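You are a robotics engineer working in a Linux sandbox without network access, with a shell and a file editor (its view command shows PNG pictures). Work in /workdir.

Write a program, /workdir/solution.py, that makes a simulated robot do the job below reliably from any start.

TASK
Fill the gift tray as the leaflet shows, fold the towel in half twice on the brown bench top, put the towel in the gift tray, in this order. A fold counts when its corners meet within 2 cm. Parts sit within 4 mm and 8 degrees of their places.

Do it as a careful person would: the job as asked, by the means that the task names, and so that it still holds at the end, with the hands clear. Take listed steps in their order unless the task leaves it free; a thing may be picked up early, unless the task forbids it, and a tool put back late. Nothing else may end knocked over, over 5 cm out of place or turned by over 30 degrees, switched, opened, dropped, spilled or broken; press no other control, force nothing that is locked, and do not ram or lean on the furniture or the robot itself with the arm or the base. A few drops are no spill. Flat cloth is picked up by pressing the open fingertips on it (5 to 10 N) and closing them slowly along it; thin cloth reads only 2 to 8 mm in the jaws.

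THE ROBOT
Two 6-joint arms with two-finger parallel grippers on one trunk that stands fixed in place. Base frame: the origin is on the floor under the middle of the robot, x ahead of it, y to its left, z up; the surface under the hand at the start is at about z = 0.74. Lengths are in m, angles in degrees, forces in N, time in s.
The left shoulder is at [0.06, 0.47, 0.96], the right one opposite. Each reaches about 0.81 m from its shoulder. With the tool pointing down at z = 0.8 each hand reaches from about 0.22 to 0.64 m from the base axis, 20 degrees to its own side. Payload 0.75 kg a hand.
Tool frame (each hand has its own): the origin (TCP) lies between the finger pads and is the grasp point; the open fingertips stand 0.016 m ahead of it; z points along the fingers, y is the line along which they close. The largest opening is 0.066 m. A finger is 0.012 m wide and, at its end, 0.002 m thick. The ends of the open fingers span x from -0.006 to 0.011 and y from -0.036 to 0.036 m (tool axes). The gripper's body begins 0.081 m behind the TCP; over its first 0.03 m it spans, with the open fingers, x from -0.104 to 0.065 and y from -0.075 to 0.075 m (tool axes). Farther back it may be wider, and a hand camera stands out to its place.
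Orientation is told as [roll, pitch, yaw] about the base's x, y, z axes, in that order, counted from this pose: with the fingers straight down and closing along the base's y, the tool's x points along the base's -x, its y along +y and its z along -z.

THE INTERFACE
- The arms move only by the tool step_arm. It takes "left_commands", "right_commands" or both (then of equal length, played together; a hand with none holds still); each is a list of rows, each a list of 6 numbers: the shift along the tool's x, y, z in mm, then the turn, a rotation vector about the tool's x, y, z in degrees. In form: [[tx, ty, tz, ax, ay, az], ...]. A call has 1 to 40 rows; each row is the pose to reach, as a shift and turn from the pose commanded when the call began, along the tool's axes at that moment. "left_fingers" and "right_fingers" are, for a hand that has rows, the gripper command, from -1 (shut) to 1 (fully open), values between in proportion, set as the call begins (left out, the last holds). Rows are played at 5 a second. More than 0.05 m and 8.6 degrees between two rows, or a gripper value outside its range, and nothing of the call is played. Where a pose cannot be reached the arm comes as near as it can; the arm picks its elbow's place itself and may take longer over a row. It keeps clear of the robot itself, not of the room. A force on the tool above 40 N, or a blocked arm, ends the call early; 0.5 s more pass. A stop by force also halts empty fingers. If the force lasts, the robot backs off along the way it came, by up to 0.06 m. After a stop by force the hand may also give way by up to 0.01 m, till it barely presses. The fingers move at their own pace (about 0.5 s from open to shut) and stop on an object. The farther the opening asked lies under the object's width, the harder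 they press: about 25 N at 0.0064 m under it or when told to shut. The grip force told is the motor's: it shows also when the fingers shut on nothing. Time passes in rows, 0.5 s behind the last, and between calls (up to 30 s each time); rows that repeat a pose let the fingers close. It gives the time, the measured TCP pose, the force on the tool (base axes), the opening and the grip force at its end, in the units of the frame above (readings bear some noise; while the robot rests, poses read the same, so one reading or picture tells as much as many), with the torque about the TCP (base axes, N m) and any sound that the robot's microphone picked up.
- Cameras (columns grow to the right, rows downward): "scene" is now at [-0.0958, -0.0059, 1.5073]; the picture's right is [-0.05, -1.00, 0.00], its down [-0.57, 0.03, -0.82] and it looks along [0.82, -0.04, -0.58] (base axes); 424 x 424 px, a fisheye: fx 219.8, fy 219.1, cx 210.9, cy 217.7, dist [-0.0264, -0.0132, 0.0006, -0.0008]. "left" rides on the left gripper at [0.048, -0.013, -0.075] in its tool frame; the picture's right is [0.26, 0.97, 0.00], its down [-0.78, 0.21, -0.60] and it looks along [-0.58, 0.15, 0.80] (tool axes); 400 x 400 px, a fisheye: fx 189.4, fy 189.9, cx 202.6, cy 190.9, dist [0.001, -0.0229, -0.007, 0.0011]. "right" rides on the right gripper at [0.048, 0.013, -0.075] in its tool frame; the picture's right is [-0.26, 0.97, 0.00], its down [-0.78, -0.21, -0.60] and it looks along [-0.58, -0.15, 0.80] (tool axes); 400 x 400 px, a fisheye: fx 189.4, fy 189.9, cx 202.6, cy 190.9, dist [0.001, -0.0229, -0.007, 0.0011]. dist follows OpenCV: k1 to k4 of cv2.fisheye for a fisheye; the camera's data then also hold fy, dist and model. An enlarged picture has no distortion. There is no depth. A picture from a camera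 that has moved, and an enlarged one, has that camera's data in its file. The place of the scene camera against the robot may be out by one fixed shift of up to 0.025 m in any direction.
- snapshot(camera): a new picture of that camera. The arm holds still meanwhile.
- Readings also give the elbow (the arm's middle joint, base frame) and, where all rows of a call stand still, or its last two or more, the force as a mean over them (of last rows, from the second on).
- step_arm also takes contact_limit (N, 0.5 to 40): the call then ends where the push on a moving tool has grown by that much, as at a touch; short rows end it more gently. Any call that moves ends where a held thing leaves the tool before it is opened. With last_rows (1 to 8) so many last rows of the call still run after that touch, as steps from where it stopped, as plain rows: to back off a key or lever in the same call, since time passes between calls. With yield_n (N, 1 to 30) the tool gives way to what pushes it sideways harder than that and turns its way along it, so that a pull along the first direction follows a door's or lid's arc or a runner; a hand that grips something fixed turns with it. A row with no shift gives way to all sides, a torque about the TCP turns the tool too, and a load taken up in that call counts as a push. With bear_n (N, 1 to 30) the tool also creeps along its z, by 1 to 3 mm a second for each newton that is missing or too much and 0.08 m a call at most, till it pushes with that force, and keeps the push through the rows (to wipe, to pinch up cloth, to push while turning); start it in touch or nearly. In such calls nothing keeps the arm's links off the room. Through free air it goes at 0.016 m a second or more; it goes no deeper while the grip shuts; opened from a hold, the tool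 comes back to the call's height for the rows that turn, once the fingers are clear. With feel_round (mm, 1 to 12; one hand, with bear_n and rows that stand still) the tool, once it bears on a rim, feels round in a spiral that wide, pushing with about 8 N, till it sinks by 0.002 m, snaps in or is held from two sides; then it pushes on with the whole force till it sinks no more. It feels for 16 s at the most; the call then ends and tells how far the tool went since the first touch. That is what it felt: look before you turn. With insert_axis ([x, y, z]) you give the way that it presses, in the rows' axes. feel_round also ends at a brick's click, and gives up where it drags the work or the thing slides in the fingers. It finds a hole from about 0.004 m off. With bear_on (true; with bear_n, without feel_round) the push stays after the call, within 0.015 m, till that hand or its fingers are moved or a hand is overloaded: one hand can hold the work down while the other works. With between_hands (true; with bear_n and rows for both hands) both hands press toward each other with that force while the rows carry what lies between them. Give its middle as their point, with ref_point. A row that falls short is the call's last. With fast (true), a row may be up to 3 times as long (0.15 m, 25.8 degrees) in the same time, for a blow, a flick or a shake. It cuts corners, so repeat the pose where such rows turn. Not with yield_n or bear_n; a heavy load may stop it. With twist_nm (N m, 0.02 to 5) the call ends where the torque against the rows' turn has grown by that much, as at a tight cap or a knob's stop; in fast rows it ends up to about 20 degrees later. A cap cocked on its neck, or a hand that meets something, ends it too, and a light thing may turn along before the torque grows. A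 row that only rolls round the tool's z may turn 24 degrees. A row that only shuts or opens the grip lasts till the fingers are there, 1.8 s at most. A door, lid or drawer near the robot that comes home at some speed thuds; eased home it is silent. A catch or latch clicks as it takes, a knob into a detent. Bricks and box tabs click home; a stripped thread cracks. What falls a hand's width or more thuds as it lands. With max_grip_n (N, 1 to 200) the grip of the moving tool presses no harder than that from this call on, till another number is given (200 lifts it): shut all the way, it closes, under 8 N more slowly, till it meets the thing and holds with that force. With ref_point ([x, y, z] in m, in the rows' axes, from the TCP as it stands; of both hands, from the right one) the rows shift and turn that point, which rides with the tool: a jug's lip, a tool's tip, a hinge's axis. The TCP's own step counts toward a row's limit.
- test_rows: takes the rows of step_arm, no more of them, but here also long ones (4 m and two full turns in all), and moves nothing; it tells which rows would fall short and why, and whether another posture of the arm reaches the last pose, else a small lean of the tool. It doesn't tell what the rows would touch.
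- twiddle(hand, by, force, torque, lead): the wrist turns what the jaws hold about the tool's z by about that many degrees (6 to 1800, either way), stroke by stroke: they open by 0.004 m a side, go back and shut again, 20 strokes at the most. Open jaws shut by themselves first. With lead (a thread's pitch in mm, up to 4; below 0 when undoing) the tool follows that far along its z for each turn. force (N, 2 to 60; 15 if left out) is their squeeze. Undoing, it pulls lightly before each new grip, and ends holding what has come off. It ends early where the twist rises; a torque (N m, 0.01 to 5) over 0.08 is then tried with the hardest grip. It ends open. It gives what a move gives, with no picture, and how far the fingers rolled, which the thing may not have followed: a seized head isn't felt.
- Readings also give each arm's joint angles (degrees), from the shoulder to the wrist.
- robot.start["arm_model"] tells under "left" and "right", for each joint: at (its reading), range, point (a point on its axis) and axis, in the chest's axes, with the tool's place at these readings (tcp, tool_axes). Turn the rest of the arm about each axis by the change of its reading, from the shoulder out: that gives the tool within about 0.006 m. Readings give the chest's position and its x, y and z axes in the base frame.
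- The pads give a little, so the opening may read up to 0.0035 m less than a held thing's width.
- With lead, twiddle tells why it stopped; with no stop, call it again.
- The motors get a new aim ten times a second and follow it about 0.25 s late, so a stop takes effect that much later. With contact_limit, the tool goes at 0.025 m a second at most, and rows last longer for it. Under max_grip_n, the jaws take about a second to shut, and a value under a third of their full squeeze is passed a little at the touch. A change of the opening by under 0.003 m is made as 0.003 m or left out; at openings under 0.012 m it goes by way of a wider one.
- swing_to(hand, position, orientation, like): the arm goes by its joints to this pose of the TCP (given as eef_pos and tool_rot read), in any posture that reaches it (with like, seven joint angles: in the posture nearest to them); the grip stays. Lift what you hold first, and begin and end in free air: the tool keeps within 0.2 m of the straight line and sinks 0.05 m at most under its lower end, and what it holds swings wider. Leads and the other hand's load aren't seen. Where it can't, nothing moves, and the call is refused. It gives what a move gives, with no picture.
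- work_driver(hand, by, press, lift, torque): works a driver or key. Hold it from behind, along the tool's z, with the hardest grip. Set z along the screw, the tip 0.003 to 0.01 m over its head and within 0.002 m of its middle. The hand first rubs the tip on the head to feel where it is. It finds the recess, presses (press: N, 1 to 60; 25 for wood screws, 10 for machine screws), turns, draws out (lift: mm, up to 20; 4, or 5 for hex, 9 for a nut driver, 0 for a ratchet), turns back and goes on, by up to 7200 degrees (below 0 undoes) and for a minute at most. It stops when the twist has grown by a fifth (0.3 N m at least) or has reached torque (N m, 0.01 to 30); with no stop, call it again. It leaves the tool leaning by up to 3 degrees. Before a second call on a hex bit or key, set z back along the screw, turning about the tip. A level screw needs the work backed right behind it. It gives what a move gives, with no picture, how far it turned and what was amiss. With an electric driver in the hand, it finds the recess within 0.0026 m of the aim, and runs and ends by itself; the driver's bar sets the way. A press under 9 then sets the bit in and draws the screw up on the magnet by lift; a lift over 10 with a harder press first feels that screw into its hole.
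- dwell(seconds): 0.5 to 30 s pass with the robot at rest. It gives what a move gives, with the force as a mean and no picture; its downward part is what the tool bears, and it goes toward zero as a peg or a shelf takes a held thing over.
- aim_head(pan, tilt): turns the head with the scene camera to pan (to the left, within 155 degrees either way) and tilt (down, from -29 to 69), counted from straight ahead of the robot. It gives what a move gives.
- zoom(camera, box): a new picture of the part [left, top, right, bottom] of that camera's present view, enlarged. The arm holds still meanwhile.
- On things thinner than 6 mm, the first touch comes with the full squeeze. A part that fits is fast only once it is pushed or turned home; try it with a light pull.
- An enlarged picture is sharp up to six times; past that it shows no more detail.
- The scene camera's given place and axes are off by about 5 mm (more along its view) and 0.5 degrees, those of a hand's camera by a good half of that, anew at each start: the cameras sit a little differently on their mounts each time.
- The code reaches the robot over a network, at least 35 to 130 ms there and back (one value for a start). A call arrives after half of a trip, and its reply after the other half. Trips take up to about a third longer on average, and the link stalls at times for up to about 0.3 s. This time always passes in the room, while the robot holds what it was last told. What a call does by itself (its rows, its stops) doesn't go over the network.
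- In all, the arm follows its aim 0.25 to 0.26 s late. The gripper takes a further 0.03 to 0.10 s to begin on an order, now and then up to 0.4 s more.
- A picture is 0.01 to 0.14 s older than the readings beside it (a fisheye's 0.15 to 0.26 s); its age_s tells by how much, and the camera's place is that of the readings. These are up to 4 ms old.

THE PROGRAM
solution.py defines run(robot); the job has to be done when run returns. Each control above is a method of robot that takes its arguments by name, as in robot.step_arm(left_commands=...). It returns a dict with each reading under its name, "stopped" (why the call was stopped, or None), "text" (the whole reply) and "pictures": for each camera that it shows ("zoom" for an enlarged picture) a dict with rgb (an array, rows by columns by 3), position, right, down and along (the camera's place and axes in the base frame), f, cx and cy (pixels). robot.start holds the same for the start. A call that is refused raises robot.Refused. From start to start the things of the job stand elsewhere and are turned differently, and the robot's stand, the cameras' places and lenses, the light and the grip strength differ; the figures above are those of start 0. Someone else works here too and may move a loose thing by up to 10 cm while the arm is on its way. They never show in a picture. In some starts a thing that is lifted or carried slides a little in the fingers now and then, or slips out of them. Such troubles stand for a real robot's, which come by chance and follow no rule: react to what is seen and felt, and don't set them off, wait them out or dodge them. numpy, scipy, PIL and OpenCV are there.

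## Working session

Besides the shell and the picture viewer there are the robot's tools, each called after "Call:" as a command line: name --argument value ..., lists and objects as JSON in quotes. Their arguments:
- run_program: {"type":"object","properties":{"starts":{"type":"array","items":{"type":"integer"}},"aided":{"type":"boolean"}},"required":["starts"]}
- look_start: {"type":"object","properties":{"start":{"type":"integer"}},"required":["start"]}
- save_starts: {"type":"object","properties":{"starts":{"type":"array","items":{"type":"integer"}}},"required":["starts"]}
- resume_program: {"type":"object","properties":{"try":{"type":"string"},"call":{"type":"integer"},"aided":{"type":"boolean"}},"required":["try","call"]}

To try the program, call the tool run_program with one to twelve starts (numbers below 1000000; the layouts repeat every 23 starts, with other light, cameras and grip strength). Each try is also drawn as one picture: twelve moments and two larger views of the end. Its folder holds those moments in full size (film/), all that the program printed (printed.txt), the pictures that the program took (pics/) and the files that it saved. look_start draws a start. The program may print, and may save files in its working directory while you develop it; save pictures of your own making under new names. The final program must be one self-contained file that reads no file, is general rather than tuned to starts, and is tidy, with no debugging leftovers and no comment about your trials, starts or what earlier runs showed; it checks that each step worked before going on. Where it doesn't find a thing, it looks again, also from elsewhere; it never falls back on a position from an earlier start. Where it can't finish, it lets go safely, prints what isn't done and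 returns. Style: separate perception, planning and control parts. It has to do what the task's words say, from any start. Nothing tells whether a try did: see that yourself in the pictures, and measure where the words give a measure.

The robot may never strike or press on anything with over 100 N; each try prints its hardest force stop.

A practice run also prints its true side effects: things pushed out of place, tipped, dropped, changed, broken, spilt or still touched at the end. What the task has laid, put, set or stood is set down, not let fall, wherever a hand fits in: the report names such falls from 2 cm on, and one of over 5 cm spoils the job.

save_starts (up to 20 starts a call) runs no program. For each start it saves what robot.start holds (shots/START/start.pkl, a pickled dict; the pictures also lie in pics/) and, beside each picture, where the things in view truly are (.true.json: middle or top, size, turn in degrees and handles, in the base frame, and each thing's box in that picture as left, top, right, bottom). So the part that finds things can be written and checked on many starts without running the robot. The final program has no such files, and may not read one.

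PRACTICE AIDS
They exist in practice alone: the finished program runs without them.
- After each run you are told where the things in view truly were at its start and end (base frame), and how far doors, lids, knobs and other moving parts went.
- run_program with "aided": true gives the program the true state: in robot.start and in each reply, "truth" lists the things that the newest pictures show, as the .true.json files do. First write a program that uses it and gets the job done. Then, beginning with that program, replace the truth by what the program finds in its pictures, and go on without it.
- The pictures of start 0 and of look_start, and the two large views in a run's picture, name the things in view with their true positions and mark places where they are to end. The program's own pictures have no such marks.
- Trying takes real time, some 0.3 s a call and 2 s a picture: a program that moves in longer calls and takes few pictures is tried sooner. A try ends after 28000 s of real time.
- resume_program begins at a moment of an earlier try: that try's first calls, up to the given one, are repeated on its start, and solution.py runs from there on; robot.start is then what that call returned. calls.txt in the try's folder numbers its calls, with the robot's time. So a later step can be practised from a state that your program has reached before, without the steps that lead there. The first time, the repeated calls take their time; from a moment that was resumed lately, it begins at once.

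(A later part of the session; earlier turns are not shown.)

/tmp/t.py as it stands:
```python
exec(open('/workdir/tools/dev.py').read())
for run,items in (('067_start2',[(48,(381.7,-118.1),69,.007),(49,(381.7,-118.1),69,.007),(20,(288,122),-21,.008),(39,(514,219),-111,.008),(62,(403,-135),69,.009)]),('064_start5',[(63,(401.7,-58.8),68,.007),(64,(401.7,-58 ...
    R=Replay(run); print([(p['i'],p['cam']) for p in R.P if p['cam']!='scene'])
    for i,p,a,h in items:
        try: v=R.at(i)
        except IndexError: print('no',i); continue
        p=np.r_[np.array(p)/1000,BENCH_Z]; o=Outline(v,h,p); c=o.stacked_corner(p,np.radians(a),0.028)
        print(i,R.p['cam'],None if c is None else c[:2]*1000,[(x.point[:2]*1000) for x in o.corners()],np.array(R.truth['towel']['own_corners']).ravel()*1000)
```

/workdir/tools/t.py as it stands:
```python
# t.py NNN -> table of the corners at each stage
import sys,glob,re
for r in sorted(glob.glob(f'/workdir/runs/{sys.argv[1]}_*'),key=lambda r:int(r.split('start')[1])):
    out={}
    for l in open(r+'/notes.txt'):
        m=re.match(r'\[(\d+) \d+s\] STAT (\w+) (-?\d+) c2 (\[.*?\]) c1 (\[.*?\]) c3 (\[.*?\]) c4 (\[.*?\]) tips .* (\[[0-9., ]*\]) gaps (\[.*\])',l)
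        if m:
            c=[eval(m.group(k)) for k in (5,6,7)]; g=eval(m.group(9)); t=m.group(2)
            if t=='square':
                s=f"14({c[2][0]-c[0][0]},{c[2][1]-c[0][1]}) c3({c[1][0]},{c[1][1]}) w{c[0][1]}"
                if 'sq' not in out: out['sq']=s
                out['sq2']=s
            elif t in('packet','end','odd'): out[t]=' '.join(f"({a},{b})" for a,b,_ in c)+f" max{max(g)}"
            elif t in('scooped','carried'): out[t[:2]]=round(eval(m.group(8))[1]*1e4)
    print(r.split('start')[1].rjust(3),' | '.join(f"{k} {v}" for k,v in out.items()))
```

```bash
cd /workdir && python3 tools/t.py 084; cat src/75_folding.py src/62_cloth_hands.py
```

```text
 24 
 29 sq 14(7,-6) c3(-1,0) w258 | sq2 14(2,0) c3(0,1) w252 | packet (11,19) (0,1) (-8,4) max24 | sc 99 | ca 83 | odd (-220,-90) (-254,-115) (-247,-90) max279
 32 sq 14(7,-1) c3(-5,5) w255 | sq2 14(6,-2) c3(-5,6) w256 | packet (5,22) (-6,5) (-2,1) max23 | sc 105 | ca 95 | end (-2,20) (-10,1) (-6,-2) max22
 33 sq 14(1,-11) c3(1,-3) w257 | sq2 14(2,-11) c3(1,-4) w256 | packet (10,18) (0,-5) (-8,-10) max33 | sc 84 | ca 80 | end (12,12) (2,-6) (-5,-10) max28
 34 
 36 
 37 sq 14(6,-9) c3(-4,0) w255 | sq2 14(5,-11) c3(-3,0) w257 | packet (-4,12) (-5,-4) (-12,-1) max16 | sc 82 | ca 68 | end (-167,-29) (-173,-63) (-173,-60) max185
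 38 sq 14(6,-4) c3(-3,3) w254 | sq2 14(6,-6) c3(-3,3) w256 | packet (18,19) (-3,-1) (4,3) max29 | sc 95 | ca 88 | end (12,16) (-6,-4) (-1,1) max26
 39 sq 14(14,-16) c3(1,-8) w254 | sq2 14(3,-18) c3(1,-8) w257 | packet (-5,8) (-2,-10) (-12,7) max20
 42 sq 14(3,-10) c3(-4,-3) w257 | sq2 14(3,-9) c3(-3,-2) w256 | packet (11,13) (-3,-3) (-4,-6) max25 | sc 108 | ca 96 | end (8,5) (-3,-10) (-5,-10) max21
 43 sq 14(8,-10) c3(-1,-1) w254 | sq2 14(8,-11) c3(0,-1) w255 | packet (7,15) (0,-1) (-4,-2) max20 | sc 104 | ca 91 | end (0,8) (-2,-6) (-4,-5) max14
 45 sq 14(10,-4) c3(-1,-2) w254 | sq2 14(9,-4) c3(-1,-2) w253 | odd (-64,32) (-2,-4) (-35,-2) max72


# ======================================================================================
# The job: folding the towel and laying it in the tray
# ======================================================================================

def found(corner):
    if corner is None:
        raise Setback("the towel's corner is not where it should be")
    return corner


class Folding:
    """Folds the towel in half twice and lays it in the tray."""

    def __init__(self, place):
        self.place, self.room, self.arms, self.eyes = place, place.room, place.arms, place.eyes
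        self.hands = ClothHands(place)
        self.folds, self.turns, self.yaw, self.delivered = 0, 0, 0.0, False

    def outline(self, around=None, height=0.004):
        """The towel's outline in a close view of these points, or of wherever it is."""
        if around is None:
            around = Outline(self.eyes.glance("scene")).points
        bounds = box_corners(np.min(around, axis=0) - [0.05, 0.05, 0.0],
                             np.max(around, axis=0) + [0.05, 0.05, 0.02])
        outline = Outline(self.eyes.close_up("scene", bounds), height)
        check_towel()
        return outline

    def hem_at(self, site):
        """The short edge that lies about at a site, or None."""
        around = apply(site, box_corners([-0.04, -0.17, 0.0], [0.15, 0.17, 0.0]))
        hems = [hem for hem in self.outline(around).hems()
                if np.linalg.norm(hem.middle - site[:3, 3]) < 0.12
                and abs(wrap(hem.facing - yaw_of(site))) < 0.6]
        note("hem", [(h.start[:2] * 1000, h.end[:2] * 1000, round(h.length, 3), round(np.degrees(h.facing))) for h in hems])
        return hems[0] if hems else None

    def outline_near(self, camera, point, height=0.004):
        view = (self.eyes.close_up(camera, point + 0.1 * circle(4)) if camera == "scene"
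                else self.eyes.glance(camera))
        check_towel()
        return Outline(view, height, point)

    def corner_near(self, camera, point, inward, doubt):
        """The corner of one layer that a camera sees within `doubt` of a point, or None."""
        corners = self.outline_near(camera, point).corners()
        note("corner", camera, point[:2] * 1000, round(np.degrees(inward)), [(c.point[:2] * 1000, round(np.degrees(c.inward)), round(np.degrees(c.skew))) for c in corners])
        return min((corner for corner in corners if np.linalg.norm(corner.point - point) < doubt
                    and abs(wrap(corner.inward - inward)) < 0.8),
                   key=lambda corner: np.linalg.norm(corner.point - point), default=None)

    def stack_near(self, camera, point, inward, height):
        """The place of a corner of several layers that a camera sees near a point, or None."""
        outline = self.outline_near(camera, point, height)
        corner = outline.stacked_corner(point, inward, 0.028)
        corner = outline.stacked_corner(point, inward, 0.045) if corner is None else corner
        note("corner stack", camera, point[:2] * 1000, corner if corner is None else corner[:2] * 1000)
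        return corner

    def approach(self, hand, point, inward, height=0.07, doubt=0.03):
        """Brings a hand over the corner of one layer that lies about at a point. Returns that corner."""
        self.hands.hover(hand, ONE_LAYER.hold(point, inward), ONE_LAYER.opening, height)
        return found(self.corner_near(hand, point, inward, doubt))

    def nip(self, hand, point, inward):
        """Takes the corner of one layer that lies about at a point."""
        self.hands.take(hand, ONE_LAYER.hold(self.approach(hand, point, inward).point, inward), ONE_LAYER)

    def nip_square(self, hand, square):
        """Takes the hand's corner of the square's left side. Returns the hold on it."""
        pinch, (index, inward) = SIDE_PINCHES[hand], TAKEN[hand]
        point, inward = square.corners[index], square.yaw + inward
        self.hands.hover(hand, pinch.hold(point, inward, True), pinch.opening, 0.07)
        point = found(self.stack_near(hand, point, inward, 0.008))
        return self.hands.take(hand, pinch.hold(point, inward, True), pinch)

    def take_hem(self, outline):
        """Takes a short edge by both its corners."""
        hems = outline.hems(whole=False)
        note("hems", [(h.start[:2] * 1000, h.end[:2] * 1000, round(h.length, 3), round(np.degrees(h.facing))) for h in hems])
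        if not hems:
            raise Setback("no short edge of the towel lies open")
        hem = hems[0]
        drag = plan_drag(self.room, hem, hem.start + 0.25 * heading(hem.facing))
        if drag is None:
            raise Setback("the hands cannot take the towel's short edge between them")
        self.nip("left", hem.start, hem.facing - np.pi / 4)
        self.hands.carry([{"left": drag}], 0.012)
        way = drag.ridge + np.pi / 4
        point, inward = drag.point - 0.02 * UP + 0.235 * heading(way), way + 0.7 * np.pi
        corner = self.approach("right", point, inward, 0.13, 0.1)
        self.nip("right", corner.point, corner.inward)

    def hang(self, site):
        """Lifts the towel by its short edge till it hangs free over the site."""
        start = levelled(Hem(*map(self.hands.tips, HANDS)).site)
        change = difference(site, start)
        keys = [hem_holds(nudged(start, share * change + [0, aside, 0, 0, 0, 0]), 0.0, height)
                for share, aside, height in ((0.0, 0.03, 0.12), (0.25, 0.05, 0.25), (0.6, 0.04, 0.38))]
        self.hands.carry([*keys, hem_holds(site, *HANGING)], 0.018)

    def sight_hem(self, hem):
        """The short edge on the bench as the hands' cameras see it, or None if it is tucked under."""
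        ends = {"left": hem.start, "right": hem.end}
        for hand, end in ends.items():
            corner = self.corner_near(hand, end, hem.facing - SIDE[hand] * np.pi / 4, 0.025)
            ends[hand] = end if corner is None else corner.point
        return Hem(*ends.values())

    def lay_half(self, site):
        """Lays the lower half of the towel on the bench. Returns its short edge."""
        aim = site @ LAYING_LEAD
        self.hang(aim)
        for attempt in range(3):
            self.hands.carry([hem_holds(aim, *key) for key in LAYING])
            landed = self.hem_at(site)
            cost = np.inf if landed is None else site_cost(self.room, landed.site)
            note("site", site[:2, 3] * 1000, np.degrees(yaw_of(site)), "cost", cost, site_cost(self.room, site))
            if cost < site_cost(self.room, site) + 1.5 * 2 ** attempt:
                return landed
            before = aim
            if landed is not None:
                aim = nudged(aim, 0.8 * difference(site, landed.site))
            self.hands.carry([*(hem_holds(before, *key) for key in LIFTING), hem_holds(aim, *HANGING)])
        raise Setback("the towel's lower edge does not come to lie where it can be folded")

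    def fold_once(self, outline):
        """Lays half of the towel down and brings the other short edge onto its short edge."""
        site = plan_site(self.room)
        self.take_hem(outline)
        hem = self.lay_half(site)
        self.hands.carry([landing_holds(hem, *key) for key in RETURNING[:2]])
        hem = self.sight_hem(hem)
        self.hands.carry([landing_holds(hem, *key) for key in RETURNING[2:]], 0.012)
        stat(self, "land1", hem.facing)
        self.hands.let_go(landing_holds(hem, *RETURNING[-1]))
        self.folds, self.yaw = 1, hem.facing

    def turn(self, square, goal):
        """Slides the square to a pose under the fingertips of both hands, pressing harder each time."""
        def holds(share, lift):
            return {hand: hold.moved((self.hands.level[hand] + lift) * UP) for hand, hold
                    in turning_holds(square.pose, goal, share).items()}

        height = max(0.0, 0.007 - 0.003 * self.turns)
        for hand, hold in holds(0.0, height).items():
            self.hands.hover(hand, hold, 0.012, 0.05)
            self.arms.sink(hand, self.hands.pose(hand, hold), (0.025, 0.01, 0.0))
        self.hands.sweep([holds(share, height) for share in (0.25, 0.5, 0.75, 1.0)], 0.008)
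        self.turns, self.yaw = self.turns + 1, yaw_of(goal)
        self.hands.sweep([holds(1.0, lift) for lift in (0.03, 0.07)], 0.012)

    def sight_side(self, square):
        """Moves the square's right corners to where the hands' cameras see them; tells if both do."""
        seen = {index: self.stack_near(hand, square.corners[index], square.yaw + inward, 0.007)
                for hand, (index, inward) in MET.items()}
        for index, point in seen.items():
            square.corners[index] = square.corners[index] if point is None else point
        return seen[1] is not None

    def fold_again(self, square):
        """Brings the square's left side over to its right side."""
        taken = {hand: self.nip_square(hand, square) for hand in ("right", "left")}
        stat(self, "nipped", square.yaw)
        span = np.linalg.norm(self.hands.tips("left") - self.hands.tips("right")) + 0.002
        square = square.moved_to(square.pose @ frame([-0.005, 0.012, 0.0]))
        self.hands.lift(taken, [side_holds(square, span, *key) for key in RAISING], TWO_LAYERS)
        square = square.moved_to(square.pose @ frame([0.018, -0.008, 0.0]))
        if not self.sight_side(square):
            square = square.moved_to(square.pose @ frame([0.0, -0.025, 0.0]))
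            self.hands.carry([side_holds(square, span, *RAISING[-1])], 0.012)
            self.sight_side(square)
        stat(self, "raised", square.yaw)
        self.hands.carry([side_holds(square, span, *key) for key in LOWERING], 0.012)
        stat(self, "land2", square.yaw)
        self.hands.let_go(side_holds(square, span, *LOWERING[-1]))
        self.folds, self.yaw = 2, square.yaw

    def deliver(self, packet):
        """Takes the packet by its loose corners and pulls it into the tray over an end wall."""
        corner = frame(packet.corners[1], about_z(packet.yaw))
        self.eyes.find_tray()
        entry = plan_entry(self.room, corner)
        if entry is None:
            raise Setback("the right hand cannot take the towel into the tray")
        note("entry", entry.goal[:2] * 1000, np.degrees(entry.tail), entry.flip)
        self.hands.hover("right", FOUR_LAYERS.hold(*scoop_line(corner), entry.flip), FULL_OPENING, 0.08)
        corner[:3, 3] = found(self.stack_near("right", packet.corners[1], packet.yaw + np.pi / 4, 0.009))
        hold = self.hands.take("right", FOUR_LAYERS.hold(*scoop_line(corner), entry.flip), FOUR_LAYERS)
        stat(self, "scooped", packet.yaw)
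        leaving = [trailing_hold(hold.point + (BENCH_Z - hold.point[2]) * UP, packet.yaw + TRAILING, entry.flip, *key)
                   for key in LEAVING]
        self.hands.lift({"right": hold}, leaving[:2], FOUR_LAYERS)
        self.hands.carry(leaving[2:])
        self.arms.follow({"right": joint_line("right", self.arms.joints("right"), self.room.calibration.joints(
            "right", self.hands.pose("right", entry.key(*ENTERING[0])["right"])), 0.015)})
        self.hands.carry([entry.key(*key) for key in ENTERING[1:2]])
        stat(self, "carried", entry.tail - TRAILING)
        self.hands.carry([entry.key(*key) for key in ENTERING[2:]], 0.014)
        stat(self, "land3", entry.tail - TRAILING)
        self.hands.let_go(entry.key(*ENTERING[-1]))
        self.yaw = entry.tail - TRAILING

    def run(self):
        persist(self.work, self.recover, 6)

    def work(self):
        """Looks at the towel and takes the step that its shape calls for, till it lies in the tray."""
        for _ in range(10):
            self.place.park(*HANDS)
            outline = self.outline(height=0.004 + 0.005 * self.folds)
            sheet = outline.sheet(self.yaw)
            note("SHAPE", self.folds, round(outline.area, 4), sheet and (sheet.corners[:, :2].ravel() * 1000, sheet.sides * 1000, round(np.degrees(sheet.yaw))))
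            if self.folds == 2 and bay_excess(self.room, outline.points) < 0.03:
                stat(self, "end", self.yaw)
                note("bay", bay_excess(self.room, outline.points))
                self.delivered = True
                return
            if self.folds == 2 and sheet and sheet.fits(PACKET):
                stat(self, "packet", sheet.yaw)
                self.deliver(sheet)
            elif self.folds and sheet and sheet.fits(SQUARE):
                stat(self, "square", sheet.yaw)
                self.folds, goal = 1, plan_square(self.room)
                if goal is None:
                    raise Defeat("the bench has no room for the second fold")
                note("cost", square_cost(self.room, sheet), square_cost(self.room, square_at(goal)), 1000 * difference(sheet.pose, goal))
                if square_cost(self.room, sheet) < square_cost(self.room, square_at(goal)) + 0.8:
                    self.fold_again(sheet)
                else:
                    self.turn(sheet, goal)
            else:
                if self.folds:
                    stat(self, "odd", self.yaw)
                    raise Defeat("odd shape")
                self.folds = 0
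                self.fold_once(outline)
        raise Defeat("the towel does not come to lie as it should")

    def recover(self):
        """Lowers what the hands hold to the bench and lets it go."""
        holding = [hand for hand in HANDS if self.hands.holds(hand)]
        if holding:
            with contextlib.suppress(Setback):
                self.hands.put_down(holding)
            self.arms.grip(dict.fromkeys(holding, 0.04))
        self.place.back_off(*HANDS)

    def undone(self):
        steps = ["fold the towel in half", "fold the towel in half again"][self.folds:]
        return steps if self.delivered else [*steps, "put the towel in the gift tray"]


class ClothHands:
    """Pinches cloth up, carries it and lets it go."""

    def __init__(self, place):
        self.place, self.room, self.arms = place, place.room, place.arms
        self.level = dict.fromkeys(HANDS, 0.0)

    def tips(self, hand):
        return tips_of(self.arms.tool(hand))

    def holds(self, hand, pinch=ONE_LAYER):
        return self.arms.squeezes(hand) and self.arms.opening(hand) > pinch.least

    def pose(self, hand, hold):
        pose = plan_hold(self.place.room_for(hand), hand, hold)[0]
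        if pose is None:
            raise Setback(f"the {hand} hand does not reach the towel")
        return pose

    def hover(self, hand, hold, opening, height):
        """Brings the open hand over a hold, leaning further if that is too high for it."""
        pose = shifted(self.pose(hand, hold), height * UP)
        if self.room.reach(hand, pose) < 0.05 or body_gap(
                self.place.room_for(hand), hand, self.room.calibration.joints(hand, pose)) < 0.02:
            pose = self.pose(hand, hold.moved(height * UP))
        self.place.travel(hand, pose, opening)

    def _pressing(self, hand):
        return {"bear_n": 6.5, "insert_axis": (self.arms.tool(hand)[:3, :3].T @ -UP).tolist()}

    def ease_off(self, hand, height):
        """Lifts a hand that has pressed. Pressing leaves its command in doubt, which a swing mends."""
        self.glide({hand: shifted(self.arms.tool(hand), height * UP)}, 0.008)
        self.arms.swing(hand, self.arms.tool(hand))

    def press(self, hand, hold, pinch):
        """Presses the open fingertips on the cloth and the bench, and notes at what level that is."""
        pose = self.pose(hand, hold)
        aim = shifted(pose, 0.002 * unit((CHAINS[hand].shoulder - hold.point) * [1.0, 1.0, 0.0]))
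        self.arms.sink(hand, aim, (0.04 + pinch.thickness,))
        for attempt in range(3):
            self.arms.sink(hand, aim, (0.022 + pinch.thickness, 0.007 + pinch.thickness / 2))
            self.arms.grip({hand: pinch.opening}, 7, **self._pressing(hand))
            drift = (self.arms.tool(hand) - pose)[:3, 3] @ hold.inward
            note("  pressed", hand, 1000 * drift, 1000 * (self.tips(hand) - hold.point), "tilt", np.degrees(np.arccos(-pose[2, 2])), "reach", np.degrees(self.room.reach(hand, pose)))
            if abs(drift) < 0.006 or attempt == 2:
                break
            self.ease_off(hand, 0.03)
            aim = shifted(aim, -0.8 * drift * hold.inward)
        self.level[hand] = float(np.clip((self.arms.tool(hand) - pose)[2, 3], -0.005, 0.001))

    def scoop(self, hand, hold, pinch):
        """Slides the outer finger against a stack, which the inner one keeps pinned."""
        axes = self.arms.tool(hand)[:3, :3]
        pin = self.tips(hand) + pinch.opening / 2 * np.cos(hold.slant) * hold.inward
        for opening in pinch.scooping:
            slant = np.arcsin(pinch.pinned / opening)
            point = pin - opening / 2 * np.cos(slant) * hold.inward
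            point[2] = self.tips(hand)[2]
            path = pose_line(self.arms.tool(hand), on_tips(
                point, rotation((slant - hold.slant) * heading(hold.ridge)) @ axes), 0.01)
            with contextlib.suppress(Slip):
                self.arms.trace({hand: path + path[-1:] * 4}, {hand: opening}, True, **self._pressing(hand))

    def take(self, hand, hold, pinch):
        """Pinches up a corner and returns the hold on it; unless all its layers came, it lets go."""
        self.press(hand, hold, pinch)
        self.scoop(hand, hold, pinch)
        self.arms.grip({hand: 0.0}, 7, max_grip_n=40, **self._pressing(hand))
        note("  pinched", hand, self.arms.opening(hand))
        self.ease_off(hand, 0.014)
        taken = dataclasses.replace(hold, point=self.tips(hand), slant=0.0)
        if not self.holds(hand, pinch):
            self.let_go({hand: taken})
            raise Setback(f"the {hand} hand did not get hold of the towel")
        return taken

    def lift(self, taken, keys, pinch):
        """Carries what was taken through the keys, and back if the right hand loses a layer."""
        self.carry(keys, 0.012)
        if not self.holds("right", pinch):
            self.sweep([*keys[-2::-1], taken], 0.012)
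            self.let_go(taken)
            raise Setback("a layer of the towel slipped from the fingers")

    def sweep(self, keys, step=0.015):
        """Takes the hands through their holds."""
        paths = plan_sweep(self.room, {hand: self.arms.tool(hand) for hand in keys[0]}, keys, step)
        if paths is None:
            raise Setback("the hands cannot take the towel that way")
        self.arms.follow(paths)
        note("  at", [(round(np.degrees(min(map(CHAINS[h].margin, paths[h])))), self.arms.opening(h), (1000 * (self.tips(h) - [0, 0, BENCH_Z])).round().astype(int).tolist()) for h in paths])

    def carry(self, keys, step=0.015):
        self.sweep(keys, step)
        if not all(map(self.holds, keys[0])):
            raise Setback("the towel slipped from the fingers")

    def glide(self, poses, step, openings=None):
        """Takes the hands straight to tool poses, or as near as they reach."""
        self.arms.follow({hand: [CHAINS[hand].limited(self.room.calibration.joints(hand, each))
                                 for each in pose_line(self.arms.tool(hand), pose, step)]
                          for hand, pose in poses.items()}, openings)

    def let_go(self, key):
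        """Opens the hands by steps, their inner fingers staying put, so that the corners fall outward."""
        shut = {hand: self.arms.opening(hand) for hand in key}
        for opening in RELEASE_OPENINGS:
            opened = {hand: hold.opened(opening - shut[hand]) for hand, hold in key.items()}
            self.glide({hand: self.pose(hand, hold) for hand, hold in opened.items()}, 0.004,
                       dict.fromkeys(key, opening))
        self.sweep([{hand: hold.moved(lift * UP) for hand, hold in opened.items()}
                    for lift in (0.025, 0.09)], 0.012)

    def put_down(self, hands):
        """Lowers the hands straight to the bench."""
        key = {}
        for hand in hands:
            point, across = self.tips(hand), self.arms.tool(hand)[:3, 1]
            key[hand] = Hold(np.r_[point[:2], BENCH_Z + 0.03], bearing(across) - np.pi / 2)
        self.sweep([key])
```

```bash
cd /workdir && cat src/55_cloth_plans.py
```

```text
# ======================================================================================
# Planning: holding and carrying cloth
# ======================================================================================

FINGERTIPS = np.array([[0.010, 0.0, 0.016], [-0.004, 0.0, 0.018]])


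@dataclass
class Hold:
    """Where the fingertips are, and the bearing of the ridge of cloth between them.

    The inner finger is on the ridge's left, and is the higher one if the fingers `slant`.
    To get within reach the tool may lean on top of that; if `strict`, only along the ridge.
    With `flip` the hand is turned half round.
    """
    point: np.ndarray
    ridge: float
    slant: float = 0.0
    strict: bool = False
    flip: bool = False

    @property
    def inward(self):
        return heading(self.ridge + np.pi / 2)

    def moved(self, shift):
        return dataclasses.replace(self, point=self.point + shift)

    def opened(self, width):
        """The hold once the jaws have opened by `width` while the inner finger stayed put."""
        return self.moved(-width / 2 * self.inward)


@dataclass
class Pinch:
    """A way to take a corner: one finger comes down `depth` inside it, the other outside.

    The inner finger stands higher by `rise`. Where there are `scooping` openings, it stays in
    place and pins a stack of the height `pinned` while the outer finger slides in. Jaws that
    shut to less than `least` do not have all the layers.
    """
    depth: float
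    opening: float
    thickness: float
    rise: float
    least: float = 0.0012
    scooping: tuple = ()
    pinned: float = 0.0

    def hold(self, corner, inward, flip=False):
        return Hold(corner + (self.depth - self.opening / 2) * heading(inward) + self.rise / 2 * UP,
                    inward - np.pi / 2, np.arcsin(self.rise / self.opening), True, flip)

    def cost(self, room, hand, corner, inward, flip):
        """The cost of the pinch's first and last hold."""
        last = dataclasses.replace(self, opening=self.scooping[-1], rise=self.pinned) if self.scooping else self
        return holds_cost(room, *({hand: pinch.hold(corner, inward, flip)} for pinch in (self, last))) / 2


ONE_LAYER = Pinch(depth=0.034, opening=0.046, thickness=0.0, rise=0.0032)
CREASE = Pinch(depth=0.040, opening=0.054, thickness=0.006, rise=0.0038)
TWO_LAYERS = Pinch(depth=0.060, opening=0.066, thickness=0.006, rise=0.007, least=0.0041,
                   scooping=(0.05, 0.034, 0.018), pinned=0.005)
FOUR_LAYERS = Pinch(depth=0.057, opening=0.066, thickness=0.008, rise=0.0135, least=0.0077,
                    scooping=(0.05, 0.036, 0.022), pinned=0.0105)
RELEASE_OPENINGS = (0.018, 0.033)


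def tips_of(tool):
    """The point under the middle of the fingertips, level with their lowest end."""
    tips = apply(tool, FINGERTIPS)
    return np.r_[tips[:, :2].mean(0), tips[:, 2].min()]


def on_tips(point, axes):
    return frame(point - tips_of(frame(axes=axes)), axes)


def body_gap(room, hand, joints):
    """The gap of an arm that holds cloth; the robot wants extra room over its own stand."""
    tool = room.calibration.tool(hand, joints)
    x, _, z = apply(tool, HAND_BODY).T
    return min(room.arm_gap(hand, joints, HAND_BODY), np.maximum(x - 0.185, z - 0.83).min(),
               room.thing_gap(apply(tool, FINGER_ENDS), [TRAY]))


def plan_hold(room, hand, hold):
    """The least strained tool pose for a hold, and its cost, which is inf if there is none."""
    radial = bearing(hold.point - CHAINS[hand].shoulder)
    height = hold.point[2] - BENCH_Z
    ridge = hold.ridge + np.pi * hold.flip - radial
    slanting = rotation(hold.slant * heading(hold.ridge))
    best = None, np.inf
    for swerve in [ridge] if hold.strict else np.radians([0, 30, -30, 60, -60, 90]):
        extra = 0.0 if hold.strict else 0.05 * swerve ** 2
        if best[1] < extra + 0.25:
            break
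        options = []
        for lean in np.radians(np.arange(-45, 47 + 35 * ramp(height, 0.04, 0.11), 3.0)):
            pose = on_tips(hold.point, slanting @ tool_axes(radial + swerve, lean, ridge - swerve))
            joints = room.calibration.joints(hand, pose)
            reach = CHAINS[hand].margin(joints)
            if reach > 0.03:
                options.append((extra + 0.2 * lean ** 2 + 4 * max(0.0, 0.35 - reach) ** 2
                                + 30 * max(0.0, 0.1 - reach), pose, joints))
        for cost, pose, joints in sorted(options, key=lambda option: option[0]):
            if cost < best[1]:
                gap = body_gap(room, hand, joints)
                cost += 60 * max(0.0, 0.022 - gap) if gap > 0.005 else np.inf
                best = min(best, (pose, cost), key=lambda option: option[1])
    return best


def released(key):
    return {hand: hold.opened(RELEASE_OPENINGS[-1]) for hand, hold in key.items()}


def holds_cost(room, *keys):
    """The summed cost of keys, each of which gives a hold for one hand or both."""
    cost = 0.0
    for hand, hold in itertools.chain(*(key.items() for key in keys)):
        cost += plan_hold(room, hand, hold)[1] if cost < np.inf else 0.0
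    return cost


def plan_sweep(room, tools, keys, step):
    """For each hand, rows of joint angles from its tool pose through its holds, or None.

    The hands pass their holds at the same moments. Between two holds a tool goes straight,
    unless that is out of reach; then the arm goes by its joints.
    """
    ways = {hand: [tools[hand], *(plan_hold(room, hand, key[hand])[0] for key in keys)]
            for hand in keys[0]}
    if any(pose is None for way in ways.values() for pose in way):
        return None
    moves = np.array([[difference(b, a) for a, b in itertools.pairwise(way)] for way in ways.values()])
    marks = np.r_[0.0, np.cumsum((np.linalg.norm(moves[..., :3], axis=2) + 1e-6
                                  + 0.15 * np.linalg.norm(moves[..., 3:], axis=2)).max(0))]
    stations = np.interp(eased(int(marks[-1] / step) + 2) * marks[-1], marks, np.arange(len(marks)))
    paths = {hand: [] for hand in ways}
    for (hand, way), index in itertools.product(ways.items(), range(len(keys))):
        shares = stations[(stations > index) & (stations <= index + 1)] - index
        change = difference(way[index + 1], way[index])
        start, end = (room.calibration.joints(hand, pose) for pose in way[index:index + 2])
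        rows = [room.calibration.joints(hand, nudged(way[index], share * change)) for share in shares]
        if (min(map(CHAINS[hand].margin, [end, *rows])) < 0.02
                or np.abs(np.diff([start, *rows, end], axis=0)).max() > 0.5):
            rows = [start + share * (end - start) for share in shares]
        paths[hand] += rows
    return paths


# ======================================================================================
# Planning: the two folds and the way into the tray
# ======================================================================================

HEM_SPREAD = 0.110

# The first fold, as (ahead, height) of the hands from where the lower short edge is laid:
# the towel hangs, that edge is dragged till it trails, half of the towel is laid down, and
# the other half is brought back over it.
HANGING = (-0.09, 0.505)
LAYING = ((-0.07, 0.465), (0.0, 0.458), (0.07, 0.45), (0.16, 0.345), (0.26, 0.229))
LIFTING = ((0.16, 0.345), (0.06, 0.46))
LAYING_LEAD = frame([-0.005, -0.028, 0.0], about_z(0.07))
RETURNING = ((0.17, 0.195), (0.10, 0.12), (0.05, 0.06), (0.025, 0.02))

# Each hand lands this far ahead and to the left of that. The second fold pushes the inner
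# layer out, so the first lays that layer a little ahead and to the right.
LANDING = {"left": (0.015, -0.020), "right": (-0.005, 0.008)}

# The second fold, as (aside, height, turn, slant) from the square's right side.
RAISING = ((0.185, 0.05, -35, 0), (0.16, 0.08, -18, 10), (0.125, 0.095, 0, 25))
LOWERING = ((0.087, 0.082, 15, 35), (0.056, 0.055, 30, 35), (0.035, 0.026, 40, 30))
SIDE_INSET, SIDE_SPAN, SCOOP_EXTRA = 0.028, 0.19, 0.007

# For each hand, the square's corners that it takes and lands on, and the bearings into them.
TAKEN = {"right": (0, -np.pi / 4), "left": (3, -3 * np.pi / 4)}
MET = {"right": (1, np.pi / 4), "left": (2, 3 * np.pi / 4)}
SIDE_PINCHES = {"right": TWO_LAYERS, "left": CREASE}

# The packet is scooped up across its loose corners and trails from there, askew of its long
# sides. It is pulled in over the tray's end wall, as (short of the goal, height, slant).
GRIP_INSET = np.array([0.047, 0.044, 0.0])
SCOOPING, TRAILING = np.radians([39.0, 14.0])
CARRYING_HEIGHT = 0.39
LEAVING = ((0.005, 0.05, 25), (0.03, 0.14, 25), (0.05, 0.28, 15), (0.03, CARRYING_HEIGHT, 0))
BAY_HALF = np.array([0.088, 0.156])
ENTERING = ((0.30, CARRYING_HEIGHT, -20), (0.30, 0.26, -35), (0.29, 0.225, -35), (0.25, 0.21, -35),
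            (0.19, 0.185, -30), (0.12, 0.135, -20), (0.06, 0.085, -10), (-0.005, 0.05, 0),
            (0.0, 0.015, 5))


def hem_holds(site, ahead, height):
    """Both hands at the corners of a short edge, `ahead` of a site along its x."""
    return {hand: Hold(apply(site, [ahead, SIDE[hand] * HEM_SPREAD, height]),
                       yaw_of(site) - np.pi / 2 - SIDE[hand] * np.pi / 4) for hand in HANDS}


def landing_holds(hem, ahead, height):
    """Each hand `ahead` of its corner of a short edge that lies on the bench."""
    return {hand: dataclasses.replace(hold, point=corner + about_z(hem.facing) @ [
        ahead + LANDING[hand][0], LANDING[hand][1], height])
            for (hand, hold), corner in zip(hem_holds(hem.site, ahead, height).items(), (hem.start, hem.end))}


def side_holds(square, span, aside, height, turn, slant):
    """Both hands, `span` apart, on the square's left side, which is `aside` of its right side."""
    near, far = square.corners[1:3]
    side = frame(near, about_z(bearing(far - near)))
    yaw, turn = yaw_of(side), np.radians(turn)
    return {"right": Hold(apply(side, [SIDE_INSET, aside + SCOOP_EXTRA, height]), yaw - turn, np.radians(slant)),
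            "left": Hold(apply(side, [SIDE_INSET + span, aside, height]), yaw + turn)}


def turning_holds(start, goal, share):
    """Both hands on the square's diagonal, when it has gone a share of the way between two poses."""
    change = difference(goal, start)
    pose = nudged(start, share * change)
    reach = 0.075 + 0.002 * share
    return {hand: Hold(apply(pose, [SIDE[hand] * reach, SIDE[hand] * reach, 0.0]),
                       bearing(start[:3, 3] - CHAINS[hand].shoulder) + (share - 0.5) * change[5])
            for hand in HANDS}


def trailing_hold(point, tail, flip, short, height, slant):
    """The hold on a packet that trails toward the bearing `tail`, `short` of a point."""
    return {"right": Hold(point + short * heading(tail) + height * UP,
                          tail - TRAILING + SCOOPING - np.pi / 2, np.radians(slant), flip=flip)}


def scoop_line(corner):
    """Where and toward which bearing the fingers get under a packet's near right corner."""
    inward = yaw_of(corner) + SCOOPING
    return apply(corner, GRIP_INSET) - FOUR_LAYERS.depth * heading(inward), inward


def square_at(pose):
    return Sheet(apply(pose, np.array([[-1, 1, 0], [-1, -1, 0], [1, -1, 0], [1, 1, 0]]) * [*SQUARE, 0] / 2))


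def crowding(room, square):
    """The cost of a square's nearness to the things on the bench and to its edge."""
    rim = np.vstack([between(a, b, 9) for a, b in zip(square.corners, np.roll(square.corners, 1, axis=0))])
    return 60 * (max(0.0, 0.03 - room.thing_gap(rim + 0.01 * UP))
                 + max(0.0, room.bench_edge + 0.022 - rim[:, 0].min()))


def site_cost(room, site):
    """The cost of finishing the first fold once the towel's lower edge lies at this site."""
    return (crowding(room, square_at(site @ frame([SQUARE[0] / 2, 0.0, 0.0])))
            + holds_cost(room, hem_holds(site, *RETURNING[0]), hem_holds(site, *RETURNING[-1]),
                         released(hem_holds(site, *RETURNING[-1]))))


def plan_site(room):
    """Where the towel's lower edge is best laid, given that it may land a little off."""
    def cost(site):
        return (holds_cost(room, hem_holds(site, LAYING[-1][0] - 0.03, LAYING[-1][1]))
                + sum(site_cost(room, shifted(site, [error, error, 0.0])) for error in (0.01, -0.01)) / 2)

    near = max(0.30, room.bench_edge + 0.035)
    return min((frame([near + np.sin(turn) * TOWEL_WIDTH / 2, y, BENCH_Z], about_z(turn))
                for turn in np.radians([20, 12]) for y in (0.06, 0.04, 0.08)), key=cost)


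def square_cost(room, square, limit=np.inf):
    """The cost of folding a square where it lies and of taking the packet up; inf from `limit` on."""
    def parts():
        yield crowding(room, square)
        for hand, (index, inward) in TAKEN.items():
            yield 2 * SIDE_PINCHES[hand].cost(room, hand, square.corners[index], square.yaw + inward, True)
        landing = side_holds(square, SIDE_SPAN, *LOWERING[-1])
        yield holds_cost(room, landing, released(landing)) / 2
        line = scoop_line(frame(square.corners[1], about_z(square.yaw)))
        yield min(FOUR_LAYERS.cost(room, "right", *line, flip) for flip in (False, True))

    total = 0.0
    for part in parts():
        total += part
        if total >= limit:
            return np.inf
    return total


def plan_square(room):
    """The pose in which the square is best folded again, or None."""
    best, least = None, np.inf
    for yaw, y, x in itertools.product(np.radians([58, 50, 66, 42]), (0.04, 0.06, 0.02, 0.08, 0.1), (0.0, 0.02)):
        pose = (frame([x + max(0.275, room.bench_edge + 0.025), y, BENCH_Z], about_z(yaw))
                @ frame([SQUARE[0] / 2, -SQUARE[1] / 2, 0.0]))
        cost = square_cost(room, square_at(pose), least)
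        if cost < least:
            best, least = pose, cost
    return best


def plan_drag(room, hem, anchor):
    """The hold to which the left hand drags a hem's start, so that the right reaches its end.

    The flat end of the towel swings round so that its long edge points away from the `anchor`.
    """
    best, least = None, np.inf
    for x, y, turn in itertools.product((0.235, 0.265, 0.295), np.arange(-0.08, 0.11, 0.03), (0.0, 0.5)):
        point = np.array([x, y, BENCH_Z])
        way = bearing(point - anchor) + np.pi / 2
        drag = Hold(point + 0.02 * UP, way - np.pi / 4 - turn)
        pose, cost = plan_hold(room, "left", drag)
        cost += 0.3 * np.linalg.norm(point - hem.start) + 0.1 * turn
        if cost < least:
            crowded = room.beside("left", room.calibration.joints("left", pose))
            cost += holds_cost(crowded, *({"right": ONE_LAYER.hold(
                point + 0.2 * heading(way + error) + height * UP, way + error + 0.7 * np.pi)}
                for error, height in ((-0.1, 0.0), (0.1, 0.0), (0.0, 0.1))))
        if cost < least:
            best, least = drag, cost
    return best


@dataclass
class Entry:
    """A way into the tray: the grip ends at `goal`, and the packet trails toward `tail`."""
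    goal: np.ndarray
    tail: float
    flip: bool

    def key(self, short, height, slant):
        return trailing_hold(self.goal, self.tail, self.flip, short, height, slant)


def bay_excess(room, points):
    """How far the farthest of the points lies outside the tray's empty bay."""
    return float((np.abs(apply(inverse(room.poses[TRAY]), points) - TRAY.BAY)[:, :2] - BAY_HALF).max())


def plan_entry(room, corner):
    """The best way to take the packet with this near right corner into the tray, or None."""
    best, least = None, np.inf
    for flip, end in itertools.product((False, True), (-1, 1)):
        bay = levelled(room.poses[TRAY] @ frame(TRAY.BAY, about_z(end * np.pi / 2)))
        entry = Entry(apply(bay, GRIP_INSET - [0.122, 0.073, 0.0]), yaw_of(bay) + TRAILING, flip)
        hanging = entry.goal + ENTERING[0][0] * heading(entry.tail) + np.vstack(
            [0.05 * circle(8) + height * UP for height in (0.07, 0.15, 0.22)])
        cost = (100 * max(0.0, 0.02 - room.gap(hanging, [TRAY, *PARTS]))
                + FOUR_LAYERS.cost(room, "right", *scoop_line(corner), flip)
                + holds_cost(room, *(entry.key(*key) for key in ENTERING)))
        if cost < least:
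            best, least = entry, cost
    return best
```

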